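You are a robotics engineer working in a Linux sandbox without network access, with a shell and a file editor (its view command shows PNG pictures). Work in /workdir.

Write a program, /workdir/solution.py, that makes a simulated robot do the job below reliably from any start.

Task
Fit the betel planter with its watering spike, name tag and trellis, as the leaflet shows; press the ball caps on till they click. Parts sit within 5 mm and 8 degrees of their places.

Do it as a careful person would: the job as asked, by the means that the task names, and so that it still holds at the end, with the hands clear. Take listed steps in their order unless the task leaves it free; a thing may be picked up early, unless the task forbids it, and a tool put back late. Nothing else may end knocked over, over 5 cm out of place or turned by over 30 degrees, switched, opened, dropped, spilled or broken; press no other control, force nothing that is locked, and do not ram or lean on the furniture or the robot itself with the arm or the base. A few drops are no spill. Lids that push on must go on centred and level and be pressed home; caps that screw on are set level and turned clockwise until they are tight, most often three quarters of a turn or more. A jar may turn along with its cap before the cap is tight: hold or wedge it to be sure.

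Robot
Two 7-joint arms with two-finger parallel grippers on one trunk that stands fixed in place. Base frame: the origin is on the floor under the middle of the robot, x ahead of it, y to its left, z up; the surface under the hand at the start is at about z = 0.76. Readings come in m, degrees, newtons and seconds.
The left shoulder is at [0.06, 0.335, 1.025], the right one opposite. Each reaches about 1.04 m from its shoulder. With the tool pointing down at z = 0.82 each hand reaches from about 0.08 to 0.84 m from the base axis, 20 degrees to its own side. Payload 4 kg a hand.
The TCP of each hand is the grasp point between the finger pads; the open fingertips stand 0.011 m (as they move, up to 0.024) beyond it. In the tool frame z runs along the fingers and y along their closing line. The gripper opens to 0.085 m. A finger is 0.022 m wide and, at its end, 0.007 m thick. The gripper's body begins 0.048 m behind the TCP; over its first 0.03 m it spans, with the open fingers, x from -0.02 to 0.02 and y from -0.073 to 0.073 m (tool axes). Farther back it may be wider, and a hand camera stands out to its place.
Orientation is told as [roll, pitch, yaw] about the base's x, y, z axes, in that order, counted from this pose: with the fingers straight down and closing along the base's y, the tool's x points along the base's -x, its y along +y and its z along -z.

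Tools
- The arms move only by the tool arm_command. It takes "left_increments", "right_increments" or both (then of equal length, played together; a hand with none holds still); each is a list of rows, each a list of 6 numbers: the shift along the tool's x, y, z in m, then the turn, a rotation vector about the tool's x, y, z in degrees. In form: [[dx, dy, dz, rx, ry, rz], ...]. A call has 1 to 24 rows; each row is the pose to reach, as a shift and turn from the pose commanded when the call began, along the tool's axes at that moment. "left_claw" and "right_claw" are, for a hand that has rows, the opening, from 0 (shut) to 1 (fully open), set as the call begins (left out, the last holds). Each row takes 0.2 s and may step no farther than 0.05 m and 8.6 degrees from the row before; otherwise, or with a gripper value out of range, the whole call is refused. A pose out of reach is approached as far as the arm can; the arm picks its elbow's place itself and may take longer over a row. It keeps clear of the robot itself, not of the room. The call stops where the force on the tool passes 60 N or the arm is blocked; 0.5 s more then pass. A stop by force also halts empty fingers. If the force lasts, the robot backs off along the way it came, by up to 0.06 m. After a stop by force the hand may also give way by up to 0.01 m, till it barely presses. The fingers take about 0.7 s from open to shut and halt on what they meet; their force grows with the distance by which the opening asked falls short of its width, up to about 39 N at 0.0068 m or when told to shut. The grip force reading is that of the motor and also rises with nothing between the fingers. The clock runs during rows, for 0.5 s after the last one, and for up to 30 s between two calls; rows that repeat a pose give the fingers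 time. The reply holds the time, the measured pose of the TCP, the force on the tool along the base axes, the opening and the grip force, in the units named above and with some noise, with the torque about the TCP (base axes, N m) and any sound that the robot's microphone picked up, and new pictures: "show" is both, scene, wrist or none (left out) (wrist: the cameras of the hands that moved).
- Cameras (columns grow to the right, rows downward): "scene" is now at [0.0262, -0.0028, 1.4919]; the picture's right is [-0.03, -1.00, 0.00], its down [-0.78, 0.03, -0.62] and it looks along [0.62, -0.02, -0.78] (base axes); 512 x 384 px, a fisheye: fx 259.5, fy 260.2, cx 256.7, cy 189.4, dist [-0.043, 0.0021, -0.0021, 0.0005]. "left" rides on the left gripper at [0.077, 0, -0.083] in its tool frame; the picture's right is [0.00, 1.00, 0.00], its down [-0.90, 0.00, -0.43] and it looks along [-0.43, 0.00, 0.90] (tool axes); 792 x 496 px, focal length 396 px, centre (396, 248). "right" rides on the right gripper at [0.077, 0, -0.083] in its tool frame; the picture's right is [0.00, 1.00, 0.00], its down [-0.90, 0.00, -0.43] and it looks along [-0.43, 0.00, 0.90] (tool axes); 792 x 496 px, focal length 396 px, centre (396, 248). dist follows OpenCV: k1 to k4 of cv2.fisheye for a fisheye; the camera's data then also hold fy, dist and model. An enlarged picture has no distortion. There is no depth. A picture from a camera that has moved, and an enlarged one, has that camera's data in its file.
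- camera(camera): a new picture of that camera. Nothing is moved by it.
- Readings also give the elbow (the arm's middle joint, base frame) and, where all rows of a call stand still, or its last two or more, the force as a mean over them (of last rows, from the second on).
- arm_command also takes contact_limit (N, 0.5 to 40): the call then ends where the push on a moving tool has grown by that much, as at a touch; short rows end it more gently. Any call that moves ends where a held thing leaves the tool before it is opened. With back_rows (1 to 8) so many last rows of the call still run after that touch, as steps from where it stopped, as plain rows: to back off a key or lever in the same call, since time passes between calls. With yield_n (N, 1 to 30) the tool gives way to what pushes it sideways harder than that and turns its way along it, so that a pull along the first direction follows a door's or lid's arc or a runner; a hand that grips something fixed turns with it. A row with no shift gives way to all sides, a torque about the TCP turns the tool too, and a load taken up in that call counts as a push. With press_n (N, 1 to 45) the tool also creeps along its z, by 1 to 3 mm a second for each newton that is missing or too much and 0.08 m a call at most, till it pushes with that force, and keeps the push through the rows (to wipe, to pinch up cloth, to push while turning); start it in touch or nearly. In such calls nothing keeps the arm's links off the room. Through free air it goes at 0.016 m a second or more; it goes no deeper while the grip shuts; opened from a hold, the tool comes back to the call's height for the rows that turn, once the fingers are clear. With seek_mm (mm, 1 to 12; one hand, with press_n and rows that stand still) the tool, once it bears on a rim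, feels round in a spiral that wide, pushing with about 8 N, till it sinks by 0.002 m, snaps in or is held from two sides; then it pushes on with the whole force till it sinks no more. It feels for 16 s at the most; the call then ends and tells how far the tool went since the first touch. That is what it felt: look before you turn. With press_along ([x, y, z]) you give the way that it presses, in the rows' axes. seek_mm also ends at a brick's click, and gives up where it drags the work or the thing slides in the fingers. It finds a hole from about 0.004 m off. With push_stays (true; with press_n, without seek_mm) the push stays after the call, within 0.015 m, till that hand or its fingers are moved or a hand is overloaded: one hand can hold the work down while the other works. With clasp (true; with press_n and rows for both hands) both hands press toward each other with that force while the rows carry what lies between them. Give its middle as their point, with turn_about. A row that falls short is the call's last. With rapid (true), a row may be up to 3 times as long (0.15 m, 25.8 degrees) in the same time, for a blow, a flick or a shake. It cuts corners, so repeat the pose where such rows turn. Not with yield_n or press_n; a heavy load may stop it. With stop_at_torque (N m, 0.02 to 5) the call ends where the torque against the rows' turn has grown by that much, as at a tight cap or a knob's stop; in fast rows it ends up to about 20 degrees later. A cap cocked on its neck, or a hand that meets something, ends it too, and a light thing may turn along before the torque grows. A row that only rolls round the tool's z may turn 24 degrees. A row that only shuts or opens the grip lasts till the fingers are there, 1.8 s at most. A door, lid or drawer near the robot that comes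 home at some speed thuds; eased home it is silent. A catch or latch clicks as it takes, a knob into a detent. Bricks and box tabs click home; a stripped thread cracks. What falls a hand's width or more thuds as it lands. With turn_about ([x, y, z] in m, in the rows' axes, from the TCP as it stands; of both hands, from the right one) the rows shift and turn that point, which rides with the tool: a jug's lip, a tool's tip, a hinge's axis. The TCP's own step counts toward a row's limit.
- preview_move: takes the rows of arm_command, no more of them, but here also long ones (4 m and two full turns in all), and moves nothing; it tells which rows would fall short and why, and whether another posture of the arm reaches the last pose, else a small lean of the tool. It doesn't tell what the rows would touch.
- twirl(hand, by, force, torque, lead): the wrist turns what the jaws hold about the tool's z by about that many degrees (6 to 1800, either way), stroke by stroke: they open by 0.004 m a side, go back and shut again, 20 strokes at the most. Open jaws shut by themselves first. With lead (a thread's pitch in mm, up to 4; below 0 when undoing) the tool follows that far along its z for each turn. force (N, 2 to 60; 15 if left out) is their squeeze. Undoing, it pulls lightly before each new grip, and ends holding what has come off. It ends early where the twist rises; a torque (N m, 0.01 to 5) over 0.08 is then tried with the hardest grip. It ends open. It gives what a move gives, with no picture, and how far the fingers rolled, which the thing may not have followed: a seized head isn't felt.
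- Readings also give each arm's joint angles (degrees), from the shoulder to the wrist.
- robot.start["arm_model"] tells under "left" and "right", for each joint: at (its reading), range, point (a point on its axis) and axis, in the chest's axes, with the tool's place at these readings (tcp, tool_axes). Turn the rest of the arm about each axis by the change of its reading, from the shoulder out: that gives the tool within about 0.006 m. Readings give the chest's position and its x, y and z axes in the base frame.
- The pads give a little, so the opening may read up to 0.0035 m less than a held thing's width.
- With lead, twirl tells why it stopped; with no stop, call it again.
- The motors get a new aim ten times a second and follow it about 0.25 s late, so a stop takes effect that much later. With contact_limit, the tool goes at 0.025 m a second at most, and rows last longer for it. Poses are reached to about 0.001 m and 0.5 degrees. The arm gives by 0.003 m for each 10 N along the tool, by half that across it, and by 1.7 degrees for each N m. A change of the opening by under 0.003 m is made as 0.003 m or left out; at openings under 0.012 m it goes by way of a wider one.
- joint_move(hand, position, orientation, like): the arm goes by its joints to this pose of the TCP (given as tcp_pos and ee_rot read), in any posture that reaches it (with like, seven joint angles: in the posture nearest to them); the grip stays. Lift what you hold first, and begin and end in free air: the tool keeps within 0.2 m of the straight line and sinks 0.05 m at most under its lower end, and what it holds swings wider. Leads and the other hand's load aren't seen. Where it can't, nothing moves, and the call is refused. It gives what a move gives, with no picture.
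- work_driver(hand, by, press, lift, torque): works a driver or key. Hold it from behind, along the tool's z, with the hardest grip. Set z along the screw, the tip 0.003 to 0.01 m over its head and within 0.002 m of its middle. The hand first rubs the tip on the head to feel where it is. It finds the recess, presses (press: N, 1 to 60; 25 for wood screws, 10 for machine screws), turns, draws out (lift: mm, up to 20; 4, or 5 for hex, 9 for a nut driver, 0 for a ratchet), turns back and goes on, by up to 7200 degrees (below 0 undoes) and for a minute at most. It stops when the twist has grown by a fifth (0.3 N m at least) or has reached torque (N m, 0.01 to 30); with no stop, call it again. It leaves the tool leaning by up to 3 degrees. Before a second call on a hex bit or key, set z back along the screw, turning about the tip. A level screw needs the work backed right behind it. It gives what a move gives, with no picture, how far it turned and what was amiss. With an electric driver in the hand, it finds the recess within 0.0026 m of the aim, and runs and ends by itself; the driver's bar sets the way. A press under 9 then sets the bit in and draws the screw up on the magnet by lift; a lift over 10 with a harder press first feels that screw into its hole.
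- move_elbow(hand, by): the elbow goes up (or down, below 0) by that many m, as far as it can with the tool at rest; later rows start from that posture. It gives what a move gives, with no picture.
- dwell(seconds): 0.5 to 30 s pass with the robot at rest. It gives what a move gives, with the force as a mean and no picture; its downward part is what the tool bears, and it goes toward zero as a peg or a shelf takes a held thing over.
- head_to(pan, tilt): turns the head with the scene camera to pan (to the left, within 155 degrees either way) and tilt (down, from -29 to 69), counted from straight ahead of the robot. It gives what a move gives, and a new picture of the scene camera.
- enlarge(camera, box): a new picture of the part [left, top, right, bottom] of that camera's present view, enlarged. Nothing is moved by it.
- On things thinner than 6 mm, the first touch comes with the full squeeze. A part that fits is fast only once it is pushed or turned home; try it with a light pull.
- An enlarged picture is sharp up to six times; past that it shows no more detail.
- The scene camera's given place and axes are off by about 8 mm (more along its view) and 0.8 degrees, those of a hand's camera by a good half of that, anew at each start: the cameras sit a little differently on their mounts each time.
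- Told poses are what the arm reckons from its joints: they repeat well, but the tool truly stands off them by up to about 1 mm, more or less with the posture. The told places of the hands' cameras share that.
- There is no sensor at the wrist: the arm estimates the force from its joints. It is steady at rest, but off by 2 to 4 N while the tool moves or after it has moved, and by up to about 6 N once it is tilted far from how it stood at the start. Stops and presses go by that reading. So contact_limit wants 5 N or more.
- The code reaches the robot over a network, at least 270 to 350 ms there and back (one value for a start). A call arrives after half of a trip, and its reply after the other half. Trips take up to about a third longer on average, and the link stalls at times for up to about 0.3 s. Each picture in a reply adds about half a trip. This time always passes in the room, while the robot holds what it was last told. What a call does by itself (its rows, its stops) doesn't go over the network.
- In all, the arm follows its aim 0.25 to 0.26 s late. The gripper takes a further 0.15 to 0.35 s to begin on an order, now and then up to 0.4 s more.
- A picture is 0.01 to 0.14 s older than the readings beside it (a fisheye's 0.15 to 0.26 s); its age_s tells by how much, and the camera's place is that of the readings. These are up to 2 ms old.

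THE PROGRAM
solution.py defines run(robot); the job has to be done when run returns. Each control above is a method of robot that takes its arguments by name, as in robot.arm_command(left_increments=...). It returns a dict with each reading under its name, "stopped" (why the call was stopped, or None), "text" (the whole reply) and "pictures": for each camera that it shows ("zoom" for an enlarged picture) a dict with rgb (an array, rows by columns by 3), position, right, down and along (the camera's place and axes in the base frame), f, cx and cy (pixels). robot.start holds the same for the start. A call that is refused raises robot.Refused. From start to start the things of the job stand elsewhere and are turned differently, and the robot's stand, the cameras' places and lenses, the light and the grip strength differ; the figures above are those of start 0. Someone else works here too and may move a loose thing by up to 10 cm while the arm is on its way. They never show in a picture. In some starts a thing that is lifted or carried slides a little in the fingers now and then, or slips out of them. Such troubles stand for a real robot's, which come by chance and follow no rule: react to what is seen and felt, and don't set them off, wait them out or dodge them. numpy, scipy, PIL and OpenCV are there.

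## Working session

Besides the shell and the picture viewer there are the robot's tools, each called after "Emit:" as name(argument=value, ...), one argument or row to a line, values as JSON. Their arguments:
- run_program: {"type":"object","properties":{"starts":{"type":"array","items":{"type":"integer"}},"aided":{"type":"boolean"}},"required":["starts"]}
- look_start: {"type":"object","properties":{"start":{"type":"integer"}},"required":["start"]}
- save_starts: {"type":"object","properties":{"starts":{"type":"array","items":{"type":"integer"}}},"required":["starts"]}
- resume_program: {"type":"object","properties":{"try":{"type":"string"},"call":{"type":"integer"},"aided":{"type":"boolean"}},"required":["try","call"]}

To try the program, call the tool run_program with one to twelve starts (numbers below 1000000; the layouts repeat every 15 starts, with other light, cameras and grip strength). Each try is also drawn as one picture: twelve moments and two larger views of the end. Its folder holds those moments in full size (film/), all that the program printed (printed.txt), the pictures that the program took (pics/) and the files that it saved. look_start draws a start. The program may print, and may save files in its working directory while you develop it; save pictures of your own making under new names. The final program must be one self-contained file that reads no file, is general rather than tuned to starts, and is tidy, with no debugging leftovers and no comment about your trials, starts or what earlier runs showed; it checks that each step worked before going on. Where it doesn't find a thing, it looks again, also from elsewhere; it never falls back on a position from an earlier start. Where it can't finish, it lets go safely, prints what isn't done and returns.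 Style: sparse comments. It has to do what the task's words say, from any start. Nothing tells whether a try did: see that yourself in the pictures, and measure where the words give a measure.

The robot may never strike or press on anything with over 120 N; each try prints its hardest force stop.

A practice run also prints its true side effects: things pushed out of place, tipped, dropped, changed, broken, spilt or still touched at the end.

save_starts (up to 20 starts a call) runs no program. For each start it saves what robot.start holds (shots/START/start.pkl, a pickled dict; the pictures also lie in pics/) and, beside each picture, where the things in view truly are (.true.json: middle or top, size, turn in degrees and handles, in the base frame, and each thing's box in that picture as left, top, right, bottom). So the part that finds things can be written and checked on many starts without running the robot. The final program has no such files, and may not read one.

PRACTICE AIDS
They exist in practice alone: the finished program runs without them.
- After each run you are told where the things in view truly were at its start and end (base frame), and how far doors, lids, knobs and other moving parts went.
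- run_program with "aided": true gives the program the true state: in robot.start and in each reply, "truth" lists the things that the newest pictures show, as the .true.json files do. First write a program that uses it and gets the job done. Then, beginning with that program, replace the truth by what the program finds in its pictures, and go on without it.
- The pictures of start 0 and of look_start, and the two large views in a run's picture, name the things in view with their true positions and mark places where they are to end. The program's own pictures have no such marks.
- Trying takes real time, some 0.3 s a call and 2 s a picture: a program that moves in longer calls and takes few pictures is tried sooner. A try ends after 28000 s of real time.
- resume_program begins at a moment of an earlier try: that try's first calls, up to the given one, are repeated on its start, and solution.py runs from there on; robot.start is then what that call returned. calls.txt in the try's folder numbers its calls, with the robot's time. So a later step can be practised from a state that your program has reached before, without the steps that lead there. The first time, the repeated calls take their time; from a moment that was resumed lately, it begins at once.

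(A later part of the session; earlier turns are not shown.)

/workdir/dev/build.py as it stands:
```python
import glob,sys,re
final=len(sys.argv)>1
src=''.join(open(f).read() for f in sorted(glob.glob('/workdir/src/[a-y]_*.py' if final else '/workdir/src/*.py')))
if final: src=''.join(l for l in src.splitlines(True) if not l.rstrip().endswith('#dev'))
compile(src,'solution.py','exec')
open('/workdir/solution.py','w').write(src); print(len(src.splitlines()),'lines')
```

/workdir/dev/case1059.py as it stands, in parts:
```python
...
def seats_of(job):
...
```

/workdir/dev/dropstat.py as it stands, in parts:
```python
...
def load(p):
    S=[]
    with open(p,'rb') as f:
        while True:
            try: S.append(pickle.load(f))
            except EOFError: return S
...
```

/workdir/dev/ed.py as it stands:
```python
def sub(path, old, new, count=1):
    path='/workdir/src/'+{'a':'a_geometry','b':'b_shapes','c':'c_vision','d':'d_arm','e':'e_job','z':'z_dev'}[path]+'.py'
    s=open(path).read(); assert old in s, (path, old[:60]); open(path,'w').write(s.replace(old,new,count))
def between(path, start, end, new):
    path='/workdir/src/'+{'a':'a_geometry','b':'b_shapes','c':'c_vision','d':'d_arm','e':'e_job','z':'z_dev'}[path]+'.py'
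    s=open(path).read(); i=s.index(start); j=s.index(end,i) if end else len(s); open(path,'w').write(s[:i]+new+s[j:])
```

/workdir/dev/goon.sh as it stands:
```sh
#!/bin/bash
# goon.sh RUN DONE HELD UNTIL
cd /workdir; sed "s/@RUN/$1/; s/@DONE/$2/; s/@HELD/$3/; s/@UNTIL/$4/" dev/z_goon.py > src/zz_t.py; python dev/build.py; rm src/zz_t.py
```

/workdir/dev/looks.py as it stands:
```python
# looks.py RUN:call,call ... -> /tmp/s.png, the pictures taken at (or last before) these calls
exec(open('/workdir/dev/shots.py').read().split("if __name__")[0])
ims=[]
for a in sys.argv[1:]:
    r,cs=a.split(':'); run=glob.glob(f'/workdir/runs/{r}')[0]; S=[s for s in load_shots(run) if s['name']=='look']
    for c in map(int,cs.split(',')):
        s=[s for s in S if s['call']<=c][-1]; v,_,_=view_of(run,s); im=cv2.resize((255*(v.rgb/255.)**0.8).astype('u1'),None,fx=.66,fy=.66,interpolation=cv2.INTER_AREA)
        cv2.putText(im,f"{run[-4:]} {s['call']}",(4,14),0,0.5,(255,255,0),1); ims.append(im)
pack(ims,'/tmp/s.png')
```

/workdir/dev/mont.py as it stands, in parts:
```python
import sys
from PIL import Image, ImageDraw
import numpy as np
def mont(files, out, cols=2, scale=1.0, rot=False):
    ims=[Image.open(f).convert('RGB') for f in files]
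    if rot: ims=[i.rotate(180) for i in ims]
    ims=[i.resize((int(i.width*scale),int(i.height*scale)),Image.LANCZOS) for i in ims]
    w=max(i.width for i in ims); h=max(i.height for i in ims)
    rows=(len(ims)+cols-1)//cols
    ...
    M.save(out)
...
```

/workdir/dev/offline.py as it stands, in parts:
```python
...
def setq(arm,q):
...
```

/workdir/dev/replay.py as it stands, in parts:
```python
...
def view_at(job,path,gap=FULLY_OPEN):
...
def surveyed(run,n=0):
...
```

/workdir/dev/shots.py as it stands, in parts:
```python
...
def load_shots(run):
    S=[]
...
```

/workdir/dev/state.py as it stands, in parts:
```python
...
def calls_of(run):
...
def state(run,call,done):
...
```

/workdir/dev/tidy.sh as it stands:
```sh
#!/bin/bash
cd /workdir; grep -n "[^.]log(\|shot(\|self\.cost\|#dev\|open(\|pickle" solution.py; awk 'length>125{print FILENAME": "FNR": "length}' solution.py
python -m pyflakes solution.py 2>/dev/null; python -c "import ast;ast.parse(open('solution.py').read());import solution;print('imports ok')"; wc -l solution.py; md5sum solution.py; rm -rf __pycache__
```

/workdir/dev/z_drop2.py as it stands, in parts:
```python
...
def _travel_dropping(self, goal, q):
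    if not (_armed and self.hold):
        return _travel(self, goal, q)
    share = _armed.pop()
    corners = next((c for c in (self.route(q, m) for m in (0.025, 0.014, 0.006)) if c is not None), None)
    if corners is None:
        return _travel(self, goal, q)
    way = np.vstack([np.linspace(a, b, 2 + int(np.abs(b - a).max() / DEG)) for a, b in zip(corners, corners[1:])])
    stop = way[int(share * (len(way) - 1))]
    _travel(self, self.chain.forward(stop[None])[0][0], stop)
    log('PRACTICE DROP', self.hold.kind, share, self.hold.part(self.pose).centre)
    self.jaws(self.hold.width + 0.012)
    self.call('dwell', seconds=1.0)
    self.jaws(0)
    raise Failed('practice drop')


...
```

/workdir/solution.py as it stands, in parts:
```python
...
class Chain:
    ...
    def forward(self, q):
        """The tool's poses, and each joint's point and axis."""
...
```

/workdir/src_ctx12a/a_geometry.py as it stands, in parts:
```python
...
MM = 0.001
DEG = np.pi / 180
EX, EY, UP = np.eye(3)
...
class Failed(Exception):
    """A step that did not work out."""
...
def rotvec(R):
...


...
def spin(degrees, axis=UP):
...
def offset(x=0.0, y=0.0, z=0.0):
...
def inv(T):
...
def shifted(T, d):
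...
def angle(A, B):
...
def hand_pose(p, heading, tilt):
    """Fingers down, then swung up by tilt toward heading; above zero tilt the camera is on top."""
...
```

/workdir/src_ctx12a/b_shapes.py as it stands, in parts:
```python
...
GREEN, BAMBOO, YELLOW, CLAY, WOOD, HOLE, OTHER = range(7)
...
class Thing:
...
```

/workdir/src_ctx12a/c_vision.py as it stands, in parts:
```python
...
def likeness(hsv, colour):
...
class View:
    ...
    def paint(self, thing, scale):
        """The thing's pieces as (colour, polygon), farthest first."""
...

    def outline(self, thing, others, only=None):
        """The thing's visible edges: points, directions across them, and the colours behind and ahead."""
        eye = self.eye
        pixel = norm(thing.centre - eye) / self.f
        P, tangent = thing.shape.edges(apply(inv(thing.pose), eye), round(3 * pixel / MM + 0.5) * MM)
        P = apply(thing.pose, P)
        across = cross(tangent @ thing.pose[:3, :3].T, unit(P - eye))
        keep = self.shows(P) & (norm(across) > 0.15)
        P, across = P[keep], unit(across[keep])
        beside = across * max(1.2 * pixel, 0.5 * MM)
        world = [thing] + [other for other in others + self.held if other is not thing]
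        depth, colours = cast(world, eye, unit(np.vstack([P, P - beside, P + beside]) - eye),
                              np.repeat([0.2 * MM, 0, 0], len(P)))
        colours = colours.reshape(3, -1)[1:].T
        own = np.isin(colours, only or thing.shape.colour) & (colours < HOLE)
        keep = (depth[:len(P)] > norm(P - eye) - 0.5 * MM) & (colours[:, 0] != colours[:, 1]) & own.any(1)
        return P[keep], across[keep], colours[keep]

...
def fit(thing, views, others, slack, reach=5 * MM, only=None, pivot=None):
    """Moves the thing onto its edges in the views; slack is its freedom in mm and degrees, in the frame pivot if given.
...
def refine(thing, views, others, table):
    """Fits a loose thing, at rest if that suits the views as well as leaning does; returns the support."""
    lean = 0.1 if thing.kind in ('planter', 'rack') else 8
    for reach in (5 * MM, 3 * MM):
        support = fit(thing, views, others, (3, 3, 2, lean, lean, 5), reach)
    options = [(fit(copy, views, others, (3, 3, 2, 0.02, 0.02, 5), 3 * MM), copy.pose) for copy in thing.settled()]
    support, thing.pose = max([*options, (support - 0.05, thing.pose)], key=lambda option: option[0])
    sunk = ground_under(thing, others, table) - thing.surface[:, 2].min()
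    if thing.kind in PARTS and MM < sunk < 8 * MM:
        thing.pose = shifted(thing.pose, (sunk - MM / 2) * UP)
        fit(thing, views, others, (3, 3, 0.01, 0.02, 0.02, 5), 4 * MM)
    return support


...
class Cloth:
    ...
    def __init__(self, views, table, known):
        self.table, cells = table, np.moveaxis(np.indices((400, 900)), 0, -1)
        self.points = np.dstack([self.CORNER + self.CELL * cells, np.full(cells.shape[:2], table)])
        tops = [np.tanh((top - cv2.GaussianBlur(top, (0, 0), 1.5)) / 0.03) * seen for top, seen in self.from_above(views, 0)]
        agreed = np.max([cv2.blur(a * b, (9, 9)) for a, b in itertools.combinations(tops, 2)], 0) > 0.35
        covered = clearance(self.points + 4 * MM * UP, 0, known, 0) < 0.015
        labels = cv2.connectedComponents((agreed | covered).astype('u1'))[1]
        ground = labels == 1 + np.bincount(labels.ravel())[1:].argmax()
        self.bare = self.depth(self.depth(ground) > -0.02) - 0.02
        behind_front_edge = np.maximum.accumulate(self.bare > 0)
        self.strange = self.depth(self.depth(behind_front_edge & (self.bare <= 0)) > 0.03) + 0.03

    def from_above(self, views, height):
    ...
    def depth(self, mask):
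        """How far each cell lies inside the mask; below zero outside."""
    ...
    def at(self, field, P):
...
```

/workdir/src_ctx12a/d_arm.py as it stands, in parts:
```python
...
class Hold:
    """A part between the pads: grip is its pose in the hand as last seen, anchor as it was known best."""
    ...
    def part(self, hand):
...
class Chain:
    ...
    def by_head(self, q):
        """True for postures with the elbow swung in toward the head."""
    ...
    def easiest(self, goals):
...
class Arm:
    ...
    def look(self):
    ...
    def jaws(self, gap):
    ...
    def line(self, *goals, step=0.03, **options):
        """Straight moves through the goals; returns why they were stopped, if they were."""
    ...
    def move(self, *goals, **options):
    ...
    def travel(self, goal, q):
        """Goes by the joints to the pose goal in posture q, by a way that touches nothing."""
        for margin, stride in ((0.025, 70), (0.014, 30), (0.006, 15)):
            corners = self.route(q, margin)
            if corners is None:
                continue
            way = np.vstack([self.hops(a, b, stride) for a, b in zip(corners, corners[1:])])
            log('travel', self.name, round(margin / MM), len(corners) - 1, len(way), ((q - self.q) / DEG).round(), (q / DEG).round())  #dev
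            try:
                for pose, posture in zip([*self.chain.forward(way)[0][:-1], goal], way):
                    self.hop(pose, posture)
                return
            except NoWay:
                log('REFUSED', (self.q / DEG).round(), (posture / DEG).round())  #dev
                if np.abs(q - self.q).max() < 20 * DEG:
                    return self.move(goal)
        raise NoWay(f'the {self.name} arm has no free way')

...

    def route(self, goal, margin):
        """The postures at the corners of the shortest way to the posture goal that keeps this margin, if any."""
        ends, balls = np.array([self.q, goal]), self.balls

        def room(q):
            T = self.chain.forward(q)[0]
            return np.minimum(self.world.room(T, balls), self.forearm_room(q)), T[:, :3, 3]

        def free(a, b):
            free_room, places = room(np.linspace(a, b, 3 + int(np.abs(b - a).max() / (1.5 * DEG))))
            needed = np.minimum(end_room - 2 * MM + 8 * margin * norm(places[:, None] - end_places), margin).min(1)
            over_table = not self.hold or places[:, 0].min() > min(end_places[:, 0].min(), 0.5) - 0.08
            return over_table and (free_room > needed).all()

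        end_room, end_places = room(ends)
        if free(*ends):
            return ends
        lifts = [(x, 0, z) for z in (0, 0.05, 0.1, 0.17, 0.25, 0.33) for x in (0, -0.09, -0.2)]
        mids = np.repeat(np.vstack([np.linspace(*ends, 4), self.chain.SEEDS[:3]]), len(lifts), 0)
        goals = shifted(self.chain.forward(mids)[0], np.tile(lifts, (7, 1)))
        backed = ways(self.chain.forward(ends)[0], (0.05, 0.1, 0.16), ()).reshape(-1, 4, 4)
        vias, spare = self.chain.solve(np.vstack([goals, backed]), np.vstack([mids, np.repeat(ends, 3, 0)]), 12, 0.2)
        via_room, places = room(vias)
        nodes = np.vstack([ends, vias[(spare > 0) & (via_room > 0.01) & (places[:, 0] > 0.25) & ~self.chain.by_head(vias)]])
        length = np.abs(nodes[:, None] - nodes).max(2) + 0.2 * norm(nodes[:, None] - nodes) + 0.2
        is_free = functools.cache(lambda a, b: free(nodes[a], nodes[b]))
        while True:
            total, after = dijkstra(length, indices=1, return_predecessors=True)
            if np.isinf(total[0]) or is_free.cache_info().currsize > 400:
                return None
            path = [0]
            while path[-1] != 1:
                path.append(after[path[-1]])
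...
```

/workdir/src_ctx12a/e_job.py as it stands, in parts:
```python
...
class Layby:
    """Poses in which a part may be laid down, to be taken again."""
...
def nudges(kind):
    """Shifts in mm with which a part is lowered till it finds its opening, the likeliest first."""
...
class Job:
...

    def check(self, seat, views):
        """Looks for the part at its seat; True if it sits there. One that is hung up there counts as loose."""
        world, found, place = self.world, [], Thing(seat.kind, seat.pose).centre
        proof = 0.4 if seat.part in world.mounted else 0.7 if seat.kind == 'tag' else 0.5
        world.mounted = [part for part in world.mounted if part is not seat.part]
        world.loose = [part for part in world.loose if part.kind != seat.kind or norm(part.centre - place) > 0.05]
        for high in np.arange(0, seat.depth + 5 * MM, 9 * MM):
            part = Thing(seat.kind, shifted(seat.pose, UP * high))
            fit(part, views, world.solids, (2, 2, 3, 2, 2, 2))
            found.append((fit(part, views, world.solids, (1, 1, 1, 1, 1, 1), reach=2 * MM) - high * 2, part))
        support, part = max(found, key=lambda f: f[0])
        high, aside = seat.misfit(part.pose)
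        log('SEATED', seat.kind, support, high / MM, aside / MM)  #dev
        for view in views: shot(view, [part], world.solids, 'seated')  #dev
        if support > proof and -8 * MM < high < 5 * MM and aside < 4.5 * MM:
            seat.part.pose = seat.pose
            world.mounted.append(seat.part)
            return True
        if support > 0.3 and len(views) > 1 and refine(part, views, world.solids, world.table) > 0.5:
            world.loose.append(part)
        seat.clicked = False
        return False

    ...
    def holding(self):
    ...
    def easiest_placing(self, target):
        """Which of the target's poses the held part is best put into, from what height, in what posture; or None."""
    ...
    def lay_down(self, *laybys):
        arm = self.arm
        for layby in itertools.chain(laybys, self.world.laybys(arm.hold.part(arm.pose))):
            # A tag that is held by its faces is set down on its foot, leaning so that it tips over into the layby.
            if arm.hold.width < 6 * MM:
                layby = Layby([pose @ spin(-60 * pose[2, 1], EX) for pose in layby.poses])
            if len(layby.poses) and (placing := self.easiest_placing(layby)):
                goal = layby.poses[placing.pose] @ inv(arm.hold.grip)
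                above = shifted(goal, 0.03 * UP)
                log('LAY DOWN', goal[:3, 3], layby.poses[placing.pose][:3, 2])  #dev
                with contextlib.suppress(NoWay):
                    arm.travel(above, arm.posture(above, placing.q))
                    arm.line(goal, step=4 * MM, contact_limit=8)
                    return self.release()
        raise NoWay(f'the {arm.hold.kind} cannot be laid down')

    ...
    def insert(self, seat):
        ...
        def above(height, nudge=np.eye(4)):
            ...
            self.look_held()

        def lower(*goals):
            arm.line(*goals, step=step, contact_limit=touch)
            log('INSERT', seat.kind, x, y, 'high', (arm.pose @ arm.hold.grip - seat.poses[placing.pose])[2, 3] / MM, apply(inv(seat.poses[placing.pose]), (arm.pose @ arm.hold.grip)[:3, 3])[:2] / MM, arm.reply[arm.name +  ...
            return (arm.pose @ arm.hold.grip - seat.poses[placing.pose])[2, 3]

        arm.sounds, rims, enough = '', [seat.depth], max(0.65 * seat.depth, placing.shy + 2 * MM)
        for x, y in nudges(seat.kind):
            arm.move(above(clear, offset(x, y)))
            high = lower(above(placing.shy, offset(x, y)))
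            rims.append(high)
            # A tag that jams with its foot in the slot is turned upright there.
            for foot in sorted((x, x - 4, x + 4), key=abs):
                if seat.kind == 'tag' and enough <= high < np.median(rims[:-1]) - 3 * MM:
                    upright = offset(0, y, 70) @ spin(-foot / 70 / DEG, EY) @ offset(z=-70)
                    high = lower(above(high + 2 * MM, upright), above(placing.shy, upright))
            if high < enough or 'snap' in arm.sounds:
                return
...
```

View /tmp/a.png

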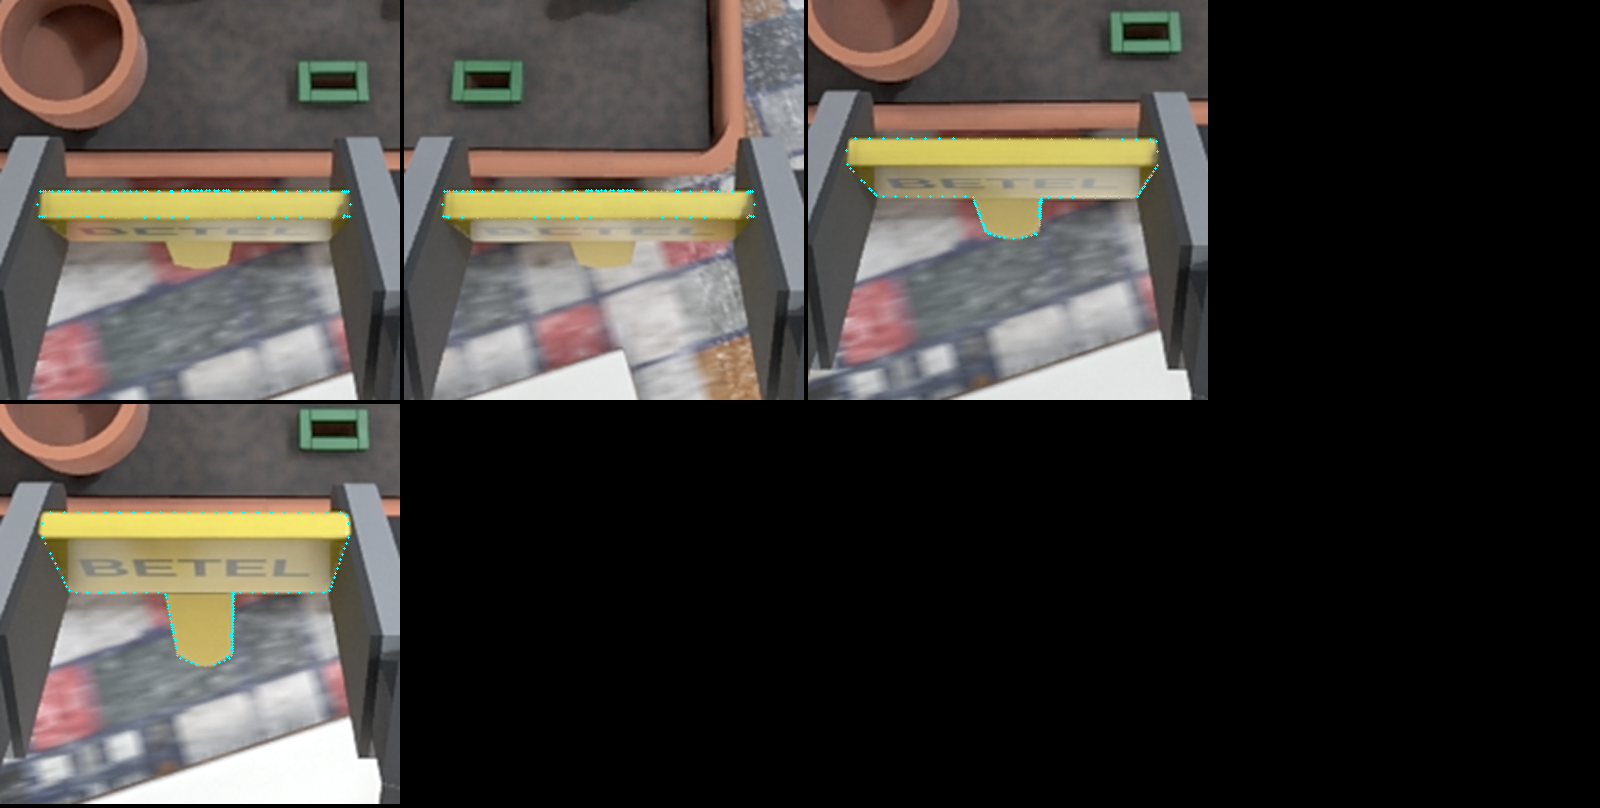

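View /tmp/b.png

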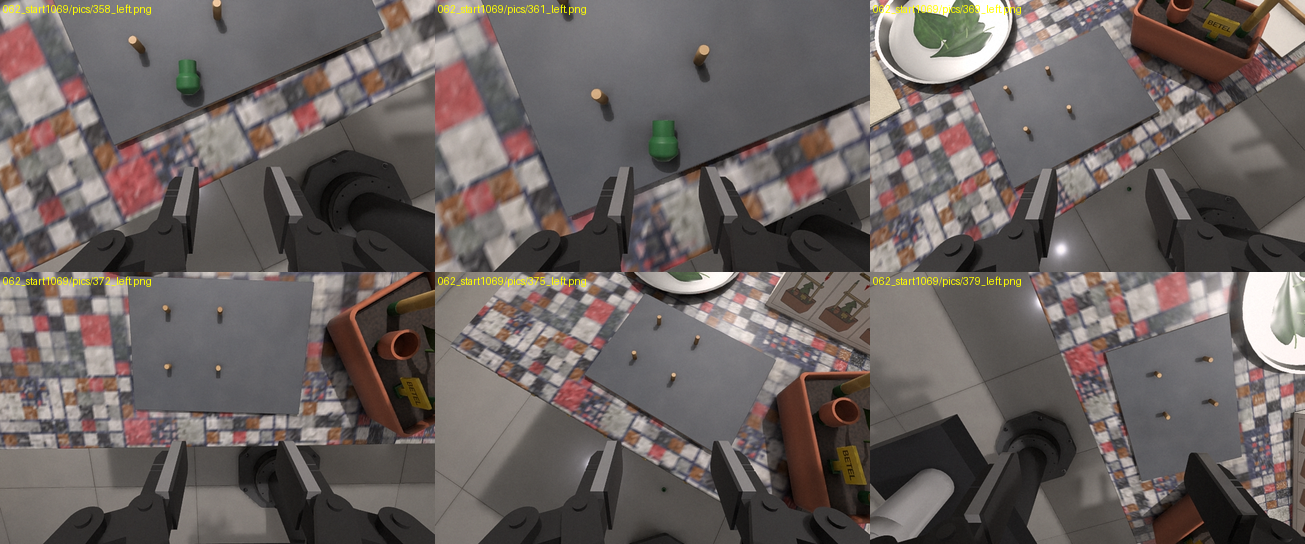

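```bash
cd /workdir; python - <<'E'
exec(open('dev/ed.py').read())
sub('c',"""    support, thing.pose = max([*options, (support - 0.05, thing.pose)], key=lambda option: option[0])
""","""    # A tag that is nearly upright stands in a slot, which leaves it little room to lean.
    unlikely = 0.3 if thing.kind == 'tag' and thing.pose[2, 2] > 0.97 else 0.05
    log('refine', thing.kind, support, [o[0] for o in options]) if unlikely > 0.1 else 0  #dev
    support, thing.pose = max([*options, (support - unlikely, thing.pose)], key=lambda option: option[0])
""")
sub('c','''    def outline(self, thing, others, only=None):''','''    def covered(self, thing, colour):
        """How much of that colour the thing's silhouette takes in; other colours count against it."""
        inside = np.zeros(self.size[::-1], 'u1')
        for _, polygon in self.paint(thing, 1):
            cv2.fillConvexPoly(inside, polygon, 1)
        return ((likeness(cv2.cvtColor(self.image, cv2.COLOR_RGB2HSV), colour) - 0.2) * inside).sum()

    def outline(self, thing, others, only=None):''')
sub('e','''    def check(self, seat, views):''','''    def look_swung(self):
        """Renews the grip of a tag that is held by its edges, about which it swings."""
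        hold, view, solids = self.arm.hold, self.arm.look(), self.world.solids
        view.held = []

        def fitted(pose):
            tag, head = Thing('tag', pose), pose @ offset(z=68)
            for reach in (4 * MM, 2 * MM):
                support = fit(tag, [view], solids, (1.5, 1.5, 0.3, 2, 0.3, 0.3), reach, pivot=head)
            log('swung', support, view.covered(tag, YELLOW), rotvec((inv(view.hand @ hold.anchor) @ tag.pose)[:3, :3]) / DEG, (inv(view.hand @ hold.anchor) @ tag.pose)[:3, 3] / MM)  #dev
            return support * view.covered(tag, YELLOW), support, tag.pose

        own = fitted(view.hand @ hold.grip)
        other = max((fitted(view.hand @ hold.anchor @ offset(z=68) @ spin(swing, EX) @ offset(z=-68))
                     for swing in range(-20, 21, 5)), key=lambda found: found[0])
        _, support, pose = other if other[0] > 1.1 * own[0] else own
        if support > 0.5:
            if angle(pose, view.hand @ hold.anchor) > 13:
                raise Failed('the tag has swung between the pads')
            hold.grip = inv(view.hand) @ pose

    def check(self, seat, views):''')
sub('e','''        for x, y in nudges(seat.kind):
            arm.move(above(clear, offset(x, y)))
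''','''        for missed, (x, y) in enumerate(nudges(seat.kind)):
            if seat.kind == 'tag' and missed % 4 == 1 and self.holding() and arm.hold.width > 0.04:
                self.look_swung()
            arm.move(above(clear, offset(x, y)))
''')
sub('e','''            # A tag that is held by its faces is set down on its foot, leaning so that it tips over into the layby.
            if arm.hold.width < 6 * MM:
                layby = Layby([pose @ spin(-60 * pose[2, 1], EX) for pose in layby.poses])
            if len(layby.poses) and (placing := self.easiest_placing(layby)):
''','''            placing = len(layby.poses) and self.easiest_placing(layby)
            # A tag that cannot be laid flat is set down on its foot, leaning so that it tips over into the layby.
            if arm.hold.kind == 'tag' and not placing:
                layby = Layby([pose @ spin(-60 * pose[2, 1], EX) for pose in layby.poses])
                placing = self.easiest_placing(layby)
            if placing:
''')
E
cat > /tmp/t.py <<'E'
exec(open('/workdir/dev/state.py').read())
run='/workdir/runs/062_start1068'
job=surveyed(run); w=job.world; S=seats_of(job)
log=print
w.loose=[p for p in w.loose if p.kind!='spike']; S[0].part.pose=S[0].pose; w.mounted.append(S[0].part)
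tag=[p for p in w.loose if p.kind=='tag'][0]
V=[view_at(job,run+f'/pics/0{n}_right.png',0.06) for n in (82,84,87)]
oth=[t for t in w.solids if t is not tag]
print(refine(tag,V[:2],oth,w.table),tag.centre*1000,tag.pose[:3,2]); print(refine(tag,V,oth,w.table),tag.centre*1000,tag.pose[:3,2])
w.loose.remove(tag); grip,=pickle.load(open('/tmp/grip.pkl','rb')); arm=job.arm=job.right
for n in ('095','097','299','452','1790'):
    v=view_at(job,run+f'/pics/{n}_right.png',0.046); arm.hold=Hold('tag',grip,0.046); arm.look=lambda:v
    log=print if n=='095' else lambda *a:0
    t0=time.time()
    try: job.look_swung(); D=inv(grip)@arm.hold.grip; print(n,'->',D[:3,3]/MM,rotvec(D[:3,:3])/DEG,time.time()-t0)
    except Failed as e: print(n,e)
log=print
setq(arm,arm.chain.easiest(v.hand[None])[0]); arm.jaws(0.046); t0=time.time()
job.lay_down(); print('laid',time.time()-t0)
arm.hold=Hold('tag',inv(offset(z=68)@hand_pose((0,0,0),0,10)@offset(z=-12)),0.004); arm.jaws(0.004);  arm.line(shifted(arm.aim,.1*UP)); job.lay_down()
E
timeout 280 python /tmp/t.py 2>&1 | tail -44
```

```text
refine tag 0.793564259852848 [np.float64(0.6631461571434162)]
0.6631461571434162 [ 755.39 -306.99  806.59] [-0.  0.  1.]
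refine tag 0.8482565049689944 [np.float64(0.6632794275660118)]
0.6632794275660118 [ 755.27 -307.14  806.59] [-0.  0.  1.]
swung 0.5993869769349662 1720.4089 [ 0.79 -0.01 -0.03] [-0.99  4.22  0.04]
swung 0.20511148559910944 1716.6086 [-19.72  -0.02   0.07] [ -0.88 -22.85   3.92]
swung 0.648176770633502 2290.712 [-7.28  0.18  0.11] [-1.21 -6.59  0.17]
swung 0.6452215222348355 2302.461 [-7.27  0.18  0.12] [-1.21 -6.58  0.3 ]
swung 0.6433873582276114 2306.7422 [-7.26  0.2   0.1 ] [-1.24 -6.57  0.44]
swung 0.5993869769349662 1720.4089 [ 0.79 -0.01 -0.03] [-0.99  4.22  0.04]
swung 0.7785498366675772 1594.4934 [ 3.49 -0.01  0.11] [-0.9   7.93  0.46]
swung 0.7796409104041973 1594.4934 [ 3.49 -0.01  0.1 ] [-0.87  7.92  0.75]
swung 0.1863716888877802 1711.551 [13.76 -0.04  0.05] [ 1.4  17.11  2.21]
swung 0.18747468775767387 1719.279 [14.04 -0.02  0.07] [ 1.21 17.4   2.39]
095 -> [-1.21 -6.58  0.3 ] [-7.27  0.18  0.12] 0.2197704315185547
097 -> [-1.    4.27  0.05] [ 0.88 -0.01  0.18] 0.22302627563476562
299 -> [ -0.86 -10.07   1.05] [-10.65  -0.04  -0.01] 0.2107381820678711
452 -> [ -0.84 -11.     1.19] [-11.56  -0.07   0.02] 0.2039804458618164
1790 the tag has swung between the pads
LAY DOWN [ 0.72 -0.48  0.83] [ 0.5  -0.    0.87]
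travel right 25 2 2 [-12.  -6.  29.   2.   8.   8. -53.] [-21.  54. -17.  58.  13.  60.   6.]
laid 0.6978111267089844
LAY DOWN [ 0.73 -0.48  0.83] [-0.43  0.25  0.87]
travel right 25 1 2 [  4.  -5.  14.  40.  -7. -58.  64.] [-17.  43.  -5.  88.   6.  18.  71.]
```

```bash
cd /workdir; python - <<'E'
exec(open('dev/ed.py').read())
sub('e',"return support * view.covered(tag, YELLOW), support, tag.pose","return min(support, 0.6) * view.covered(tag, YELLOW), support, tag.pose")
E
timeout 280 python /tmp/t.py 2>&1 | grep -- "->\|swung betw"; sed -n 52,82p runs/062_start1068/calls.txt | tr '\n' ';'; dev/goon.sh 062_start1068 1 None 1; sed -i "s/unlikely = 0.3 if/unlikely = 0.05 if/" solution.py; grep -n "unlikely =" solution.py
```

```text
095 -> [-1.24 -6.57  0.44] [-7.26  0.2   0.1 ] 0.20953655242919922
097 -> [-1.26 -6.53  0.31] [-7.23  0.19  0.07] 0.21216583251953125
299 -> [ -0.86 -10.07   1.05] [-10.65  -0.04  -0.01] 0.21300506591796875
452 -> [ -0.85 -11.03   0.84] [-11.59  -0.07   0.03] 0.21244311332702637
1790 the tag has swung between the pads
52 142.3 s camera;53 144.1 s arm_command;54 144.4 s camera;55 145.7 s arm_command;56 149.1 s arm_command;57 150.8 s arm_command;58 152.5 s arm_command;59 152.8 s camera;60 156.8 s arm_command;61 159.3 s joint_move;62 161.6 s joint_move;63 164.0 s joint_move;64 164.3 s camera;65 166.0 s arm_command;66 166.4 s camera;67 168.2 s arm_command;68 168.5 s camera;69 171.7 s arm_command;70 173.7 s arm_command;71 176.2 s arm_command;72 179.1 s joint_move;73 182.4 s joint_move;74 184.9 s joint_move;75 185.2 s camera;76 187.0 s arm_command;77 187.3 s camera;78 189.0 s arm_command;79 190.0 s arm_command;80 193.7 s arm_command;81 194.7 s arm_command;82 195.7 s arm_command;2044 lines
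524:    unlikely = 0.05 if thing.kind == 'tag' and thing.pose[2, 2] > 0.97 else 0.05
```

Emit:
resume_program(
  try="062_start1068",
  call=58,
)

```text
start 1068: the program ran to its end; ended at 276 s after 52 calls; force stops 0; side effects: none; picture: runs/063_start1068/film.png
truly, at the start (base frame, m): betel planter middle [0.764, 0.032, 0.854], turned -17.0 degrees; long cane middle [0.721, 0.428, 0.839], turned -82.0 degrees; rung middle [0.62, -0.247, 0.782], turned -90.0 degrees; short cane middle [0.632, 0.416, 0.812], turned -82.0 degrees; long cane middle [0.733, 0.344, 0.839], turned -82.0 degrees; rung middle [0.68, -0.247, 0.782], turned -90.0 degrees; short cane middle [0.644, 0.332, 0.812], turned -82.0 degrees; watering spike middle [0.551, -0.198, 0.794], turned -85.0 degrees; name tag middle [0.755, -0.307, 0.807], turned -90.0 degrees; ball cap middle [0.713, 0.241, 0.78], turned -160.0 degrees; ball cap middle [0.608, 0.251, 0.78], turned -48.0 degrees; rung board middle [0.69, -0.247, 0.782], turned -90.0 degrees
truly, at the end (base frame, m): betel planter middle [0.764, 0.032, 0.854], turned -17.0 degrees; long cane middle [0.721, 0.428, 0.839], turned -82.0 degrees; rung middle [0.62, -0.247, 0.782], turned -90.0 degrees; short cane middle [0.632, 0.416, 0.812], turned -82.0 degrees; long cane middle [0.733, 0.344, 0.839], turned -82.0 degrees; rung middle [0.68, -0.247, 0.782], turned -90.0 degrees; short cane middle [0.644, 0.332, 0.812], turned -82.0 degrees; watering spike middle [0.722, 0.014, 0.839], turned -117.0 degrees; ball cap middle [0.608, 0.251, 0.78], turned -48.0 degrees
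Not finished: practice ends. Not fitted: long cane, long cane, rung, short cane, short cane, rung, cap, cap.
```

```bash
cd /workdir; grep -v "travel\|sights\|find" runs/063_start1068/log.txt | cut -c1-170 | tail -40; python dev/looks.py '063*1068:46,49,52' 2>&1 | tail -3; python dev/mont.py /tmp/a.png 3 0.6 0 $(ls runs/063_start1068/pics/*right.png | sort | tail -6)
```

```text
[  0     0s] calibration [ 0.09  2.28 -2.88 -8.99 -0.95  1.67  2.35  3.75 -0.06 -4.98  3.19  0.48 -1.55] 0.33 35
[  0     0s] leaflet [0.92 0.03 0.76] [ 0.91  0.   -0.42]
[  0     0s] dishes [0.97 0.41 0.76] 0.138 [ 0.91 -0.59  0.76] 0.08600000000000001
[  0     0s] PLAN tag 7.26 right tilt 40.0 at [-0. -6. 76.] tool [ 0.64 -0.   -0.77]
[  7   186s] before taking 0.65 [ 1.4  -0.05 -1.18] 7.38
[  9   188s] before taking 0.77 [ 1.51  0.17 -1.17] 7.22
[ 11   194s] gap 46.4 46.0
[ 12   197s] place [ 0.19  0.61 -0.77] shy -1.0
[ 18   207s] measure planter 0.87 [ 0.07 -0.44  0.28] [ 0.22 -0.07 -0.11]
[ 21   215s] stopped stopped in row 13 (right hand): the force on the tool change [ 0.17 -0.5  23.32] [0.2, 0.3, 1.3]
[ 21   215s] INSERT tag 0 0.0 high 40.16 [ 0.2 -0.3] [0.2, 0.3, 1.3]
[ 23   216s] swung 0.73 1599.5 [ 1.53 -0.01  0.45] [-0.33  5.08  0.09]
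[ 23   216s] swung 0.31 1716.58 [-14.75   0.15   0.02] [ -0.59 -16.5    1.93]
[ 23   216s] swung 0.31 1652.58 [-14.74   0.17   0.04] [ -0.63 -16.49   1.98]
[ 23   216s] swung 0.62 1922.72 [-7.49  0.02  0.19] [-0.52 -6.93  0.35]
[ 23   216s] swung 0.62 1930.12 [-7.48  0.02  0.18] [-0.51 -6.92  0.51]
[ 23   216s] swung 0.73 1599.5 [ 1.53 -0.01  0.45] [-0.33  5.08  0.09]
[ 23   216s] swung 0.8 1587.06 [ 3.74 -0.    0.07] [-0.26  8.22  0.48]
[ 23   216s] swung 0.81 1590.28 [3.74 0.   0.07] [-0.24  8.2   0.76]
[ 23   216s] swung 0.32 1536.14 [12.02 -0.01  0.08] [ 0.59 15.67  1.89]
[ 23   216s] swung 0.22 1488.17 [14.09  0.05  0.1 ] [ 0.77 17.51  2.49]
[ 26   226s] INSERT tag 0 -0.5 high -0.78 [-0.08 -0.71] [1.4, 0.3, 0.8]
[ 33   233s] SEATED tag 0.87 0.05 1.15
[ 46   268s] POSTURE OFF [  0.  -1.   0.  -0.  12.   0. -13.] [-43.  71. -72. 103.  13.  -2.  61.]
```

View /tmp/a.png

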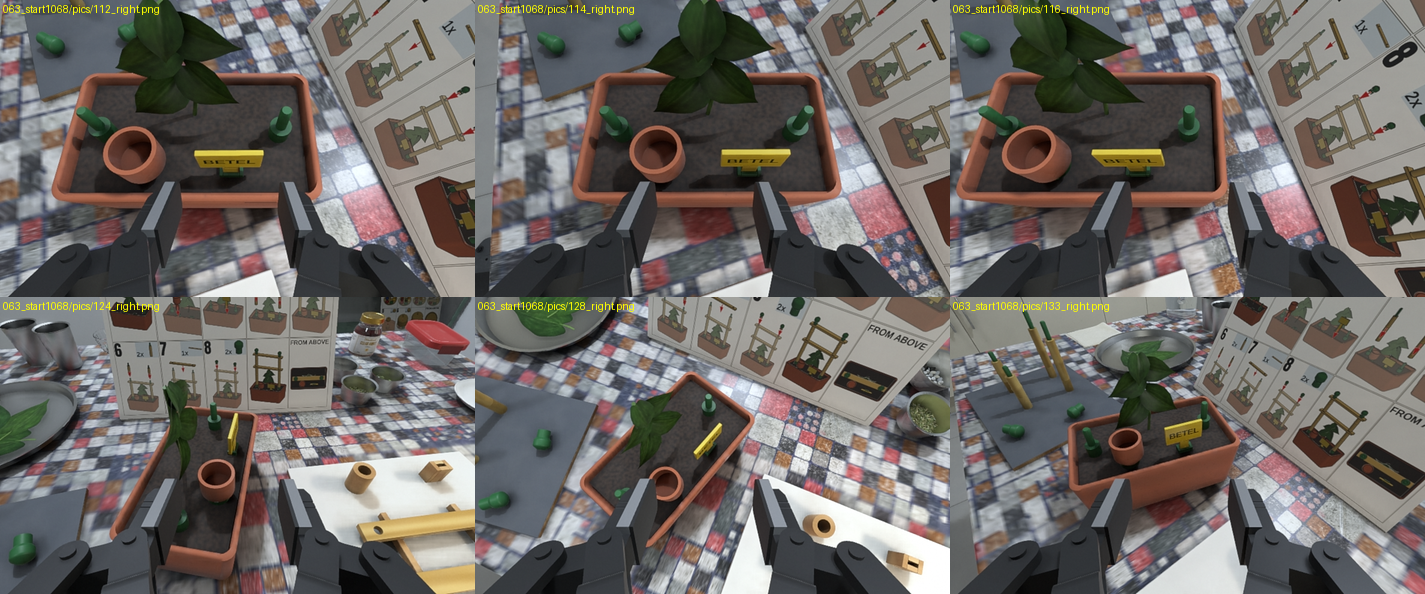

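```bash
cd /workdir; cp -r src src_ctx12b; python dev/build.py final; cp solution.py final12b_backup.txt
ls -d runs/*/calls.pkl | cut -d/ -f2 | cut -d_ -f1 | uniq -c | tr '\n' ' '; cat > dev/edge.py <<'E'
exec(open('/workdir/dev/state.py').read())
for run in sys.argv[1:]:
    try: job=surveyed(run)
    except Exception as e: print(run,'no survey',e); continue
    c=job.world.cloth; C=calls_of(run); out=[]
    def front(P):
        j=((P[:,1]-c.CORNER[1])/c.CELL).astype(int).clip(0,899); return P[:,0]-(c.CORNER[0]+c.CELL*(c.bare[:,j]>0).argmax(0))
    held={'left':None,'right':None}; last={}; path=[]
    for n in sorted(C):
        name,kw,r=C[n]
        if name=='joint_move' and held[kw['hand']]:
            h=kw['hand']; arm=getattr(job,h); q=np.radians(np.linspace(last[h+'_joint angles'],r[h+'_joint angles'],12)); path.append(arm.chain.forward(q)[0][:,:3,3])
        elif path:
            P=np.vstack(path); f=front(P)*100; out.append(f'{held[h]*1000:.0f}:{f[0]:.0f}>{f.min():.0f}>{f[-1]:.0f}'); path=[]
        for h in held:
            if h+'_claw' in kw: held[h]=r[h+'_finger_gap'] if kw[h+'_claw']==0 and r[h+'_finger_gap']>0.002 else None
        if 'left_joint angles' in r: last=r
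    print(run[-13:],' '.join(out),flush=True)
E
(timeout 500 python dev/edge.py runs/061_start30[0-3] > /tmp/e1.txt 2>&1 &  timeout 500 python dev/edge.py runs/061_start30[4-7] > /tmp/e2.txt 2>&1; wait); cat /tmp/e1.txt /tmp/e2.txt
```

```text
1894 lines
      8 020       8 022      12 023      12 024       6 025      12 026       6 027      12 028       6 029       4 030       4 031       1 033       1 036      12 037       1 038       1 039       1 040       1 045       1 046       1 047       1 048       1 049       1 051       1 054       1 055       1 056       1 057       1 059       1 060       8 061       1 063 Traceback (most recent call last):
  File "/workdir/dev/edge.py", line 14, in <module>
    P=np.vstack(path); f=front(P)*100; out.append(f'{held[h]*1000:.0f}:{f[0]:.0f}>{f.min():.0f}>{f[-1]:.0f}'); path=[]
                                                     ~~~~~~~^~~~~
TypeError: unsupported operand type(s) for *: 'NoneType' and 'int'
Traceback (most recent call last):
  File "/workdir/dev/edge.py", line 14, in <module>
    P=np.vstack(path); f=front(P)*100; out.append(f'{held[h]*1000:.0f}:{f[0]:.0f}>{f.min():.0f}>{f[-1]:.0f}'); path=[]
                                                     ~~~~~~~^~~~~
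TypeError: unsupported operand type(s) for *: 'NoneType' and 'int'
```

```bash
cd /workdir; sed -i "s/h=kw\['hand'\]; arm=getattr/h=kw['hand']; wd=held[h]; arm=getattr/; s/{held\[h\]\*1000:.0f}/{wd*1000:.0f}/" dev/edge.py; (timeout 550 python dev/edge.py $(ls -d runs/037_* | head -6) > /tmp/e1.txt 2>&1 &  timeout 550 python dev/edge.py $(ls -d runs/037_* | tail -6) > /tmp/e2.txt 2>&1; wait); cat /tmp/e1.txt /tmp/e2.txt
```

```text
037_start1012 35:24>10>14 4:20>8>10 17:23>23>32 17:25>25>26 17:38>32>32 16:31>7>7 22:13>11>16 17:14>14>17 17:15>10>10 22:7>7>19 22:14>14>27 23:3>2>13
037_start1013 36:22>10>10 4:21>21>22 17:20>20>30 16:21>13>13 22:14>14>19 16:11>11>22 17:12>9>9 22:8>8>19 23:22>22>26 23:9>9>17
037_start1014 35:22>12>17 4:24>24>25 16:25>16>17 17:21>21>28 16:21>14>14 22:15>15>24 16:12>12>28 16:11>11>14 22:9>2>23 23:28>25>30 23:17>15>15
037_start1015 36:27>20>20 4:24>24>27 17:19>19>34 16:20>18>23 22:17>15>21 16:11>11>31 16:11>11>19 22:11>11>21 23:15>14>34 23:7>7>20
037_start1016 35:26>25>25
037_start1017 36:30>11>14 4:20>20>25 17:20>20>35 17:21>2>22 22:13>13>23 17:12>12>33 16:12>12>15 22:7>4>23 23:25>19>31 23:31>8>30 22:31>17>28 23:17>15>19
037_start1018 36:24>11>11 46:20>16>16 17:23>23>27 17:22>18>18 22:13>13>20 17:14>14>26 17:13>13>13 22:7>7>23 23:11>11>31 23:3>-5>13
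037_start1019 36:27>11>11 4:24>9>10 17:22>21>21 17:22>22>24 22:17>11>16 17:12>12>15 17:13>11>16 22:11>10>16 22:26>25>26 23:13>3>19
037_start1020 36:3>3>10 4:25>16>16 23:7>7>10 17:19>19>26 16:20>20>21 22:17>16>16 16:11>11>22 17:11>11>11 22:11>11>22 23:14>14>21 23:10>10>17
037_start1021 36:35>33>33 36:32>25>25 4:21>18>18 23:21>10>19 16:21>21>30 17:21>21>23 22:13>13>28 16:13>6>28 16:12>12>21 22:7>7>26 23:19>10>31 23:29>29>34 22:35>21>21
037_start1022 36:31>9>9 46:23>12>12 17:21>21>24 16:21>21>23 22:15>15>24 17:12>12>19 16:12>12>17 22:10>10>22 23:32>25>25 22:10>-1>5
037_start1023 36:4>4>16 46:23>22>22 17:21>11>31 17:20>20>20 22:16>3>21 17:12>12>26 17:11>11>18 22:10>10>25 23:18>6>31 23:10>3>24
```

```bash
cd /workdir; python - <<'E'
exec(open('dev/ed.py').read())
sub('c',"""        behind_front_edge = np.maximum.accumulate(self.bare > 0)
        self.strange = self.depth(self.depth(behind_front_edge & (self.bare <= 0)) > 0.03) + 0.03
""","""        self.inland = self.depth(np.maximum.accumulate(self.bare > 0))
        self.strange = self.depth(self.depth((self.inland > 0) & (self.bare <= 0)) > 0.03) + 0.03
""")
sub('d',"""        for margin, stride in ((0.025, 70), (0.014, 30), (0.006, 15)):
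            corners = self.route(q, margin)
""","""        tries = [(0.025, 70, 0.015)] * bool(self.hold) + [(0.025, 70, 0.12), (0.014, 30, 0.16), (0.006, 15, 0.2)]
        for margin, stride, outward in tries:
            corners = self.route(q, margin, outward)
""")
sub('d','''    def route(self, goal, margin):
        """The postures at the corners of the shortest way to the posture goal that keeps this margin, if any."""
        ends, balls = np.array([self.q, goal]), self.balls
''','''    def route(self, goal, margin, outward):
        """The postures at the corners of the shortest way to the posture goal that keeps this margin, if any.

        A part is carried over the table: near its edge, the way may swing out by outward at most.
        """
        ends, balls, cloth = np.array([self.q, goal]), self.balls, self.world.cloth
''')
sub('d',"""        def free(a, b):
""","""        def over_table(places):
            if not self.hold:
                return np.full(len(places), True)
            return cloth.at(cloth.inland, places) > min(*cloth.at(cloth.inland, end_places), 0.12) - outward

        def free(a, b):
""")
sub('d',"""            over_table = not self.hold or places[:, 0].min() > min(end_places[:, 0].min(), 0.5) - 0.08
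            return over_table and (free_room > needed).all()
""","""            return (over_table(places) & (free_room > needed)).all()
""")
sub('d',"""        nodes = np.vstack([ends, vias[(spare > 0) & (via_room > 0.01) & (places[:, 0] > 0.25) & ~self.chain.by_head(vias)]])
""","""        usable = (spare > 0) & (via_room > 0.01) & (places[:, 0] > 0.25) & over_table(places) & ~self.chain.by_head(vias)
        nodes = np.vstack([ends, vias[usable]])
""")
E
sed -i 's/self.route(q, m) for m in/self.route(q, m, 0.12) for m in/' dev/z_drop2.py
cat > dev/edge2.py <<'E'
exec(open('/workdir/dev/state.py').read())
for run in sys.argv[1:]:
    job=surveyed(run); w=job.world; c=w.cloth; C=calls_of(run); out=[]; SH=[s for s in load_shots(run) if s['name']=='look']
    dishes=[t for t in w.fixed.values() if t.kind=='dish']
    held={'left':None,'right':None}; last={}; path=[]
    for n in sorted(C):
        name,kw,r=C[n]
        if name=='joint_move' and held[kw['hand']]:
            h=kw['hand']; wd=held[h]; arm=getattr(job,h); path.append(np.radians(np.linspace(last[h+'_joint angles'],r[h+'_joint angles'],12)))
        elif path:
            Q=np.vstack(path); path=[]; P=arm.chain.forward(Q)[0][:,:3,3]; f=c.at(c.inland,P)*100
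            s=next((s for s in SH if s['call']==n and s['held']),None)
            if s and f.min()<min(f[0],f[-1],12)-1.5:
                w.fixed=dict(enumerate([Thing(*t) for t in s['others']]+dishes)); w.loose=[]; setq(arm,Q[0]); arm.jaws(wd)
                arm.hold=Hold(s['held'][0][0],inv(s['hand'])@s['held'][0][1],wd); res=''
                for o in (0.015,0.12):
                    t0=time.time(); R=arm.route(Q[-1],0.025,o)
                    if R is None: res+=f' | none T{time.time()-t0:.1f}'; continue
                    P2=arm.chain.forward(np.vstack([np.linspace(a,b,20) for a,b in zip(R,R[1:])]))[0][:,:3,3]
                    res+=f' | n{len(R)} min {c.at(c.inland,P2).min()*100:.0f} top {P2[:,2].max():.2f} len {np.abs(np.diff(R,axis=0)).max(1).sum()/DEG:.0f} T{time.time()-t0:.1f}'
                print(run[-4:],n,arm.hold.kind,f'{f[0]:.0f}>{f.min():.0f}>{f[-1]:.0f} top {P[:,2].max():.2f}',res,flush=True); arm.hold=None
        for h_ in held:
            if h_+'_claw' in kw: held[h_]=r[h_+'_finger_gap'] if kw[h_+'_claw']==0 and r[h_+'_finger_gap']>0.002 else None
        if 'left_joint angles' in r: last=r
E
(timeout 550 python dev/edge2.py $(ls -d runs/037_* | head -6) > /tmp/e1.txt 2>&1 &  timeout 550 python dev/edge2.py $(ls -d runs/037_* | tail -6) > /tmp/e2.txt 2>&1; wait); cat /tmp/e1.txt /tmp/e2.txt
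```

```text
1012 51 spike 25>10>14 top 1.01  | n4 min 11 top 1.07 len 44 T0.6 | n4 min 10 top 1.01 len 36 T0.4
1012 76 tag 20>8>10 top 1.03  | n4 min 10 top 1.02 len 104 T0.5 | n3 min 8 top 1.03 len 98 T0.1
1014 268 rung 10>2>24 top 1.24  | n4 min 10 top 1.13 len 83 T0.7 | n3 min 2 top 1.24 len 87 T0.6
1017 146 long cane 16>3>23 top 1.11  | none T0.4 | n3 min 3 top 1.11 len 78 T0.4
1017 259 rung 7>4>23 top 1.27  | n4 min 7 top 1.14 len 110 T0.7 | n3 min 4 top 1.27 len 114 T1.0
1018 331 cap 3>-4>13 top 1.09  | n5 min 3 top 1.19 len 157 T1.6 | n3 min -8 top 1.09 len 136 T0.2
1019 317 cap 13>4>19 top 1.10  | n4 min 11 top 1.15 len 109 T1.2 | n4 min 4 top 1.10 len 94 T2.1
1021 266 short cane 13>7>28 top 1.10  | n4 min 13 top 1.17 len 86 T0.3 | n3 min 7 top 1.10 len 86 T0.2
1021 346 cap 19>10>31 top 1.21  | n4 min 18 top 1.10 len 97 T0.7 | n3 min 10 top 1.21 len 104 T0.7
1022 301 cap 3>-1>5 top 1.10  | n3 min 3 top 1.10 len 97 T0.1 | n3 min -1 top 1.10 len 95 T0.1
1023 169 rung 16>3>21 top 1.22  | n4 min 12 top 1.13 len 173 T1.4 | n3 min 3 top 1.22 len 159 T0.6
1023 290 cap 18>6>31 top 1.12  | n4 min 13 top 1.19 len 82 T0.9 | n3 min 6 top 1.12 len 90 T0.8
1023 329 cap 10>3>24 top 1.14  | n4 min 10 top 1.35 len 110 T0.6 | n4 min 3 top 1.13 len 75 T0.4
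```

```bash
cd /workdir; python dev/build.py final; dev/tidy.sh; cp solution.py final12c_backup.txt; cp -r src src_ctx12c
```

```text
1903 lines
imports ok
1903 solution.py
0725563024db3ad304b3c43fd07599d8  solution.py
```

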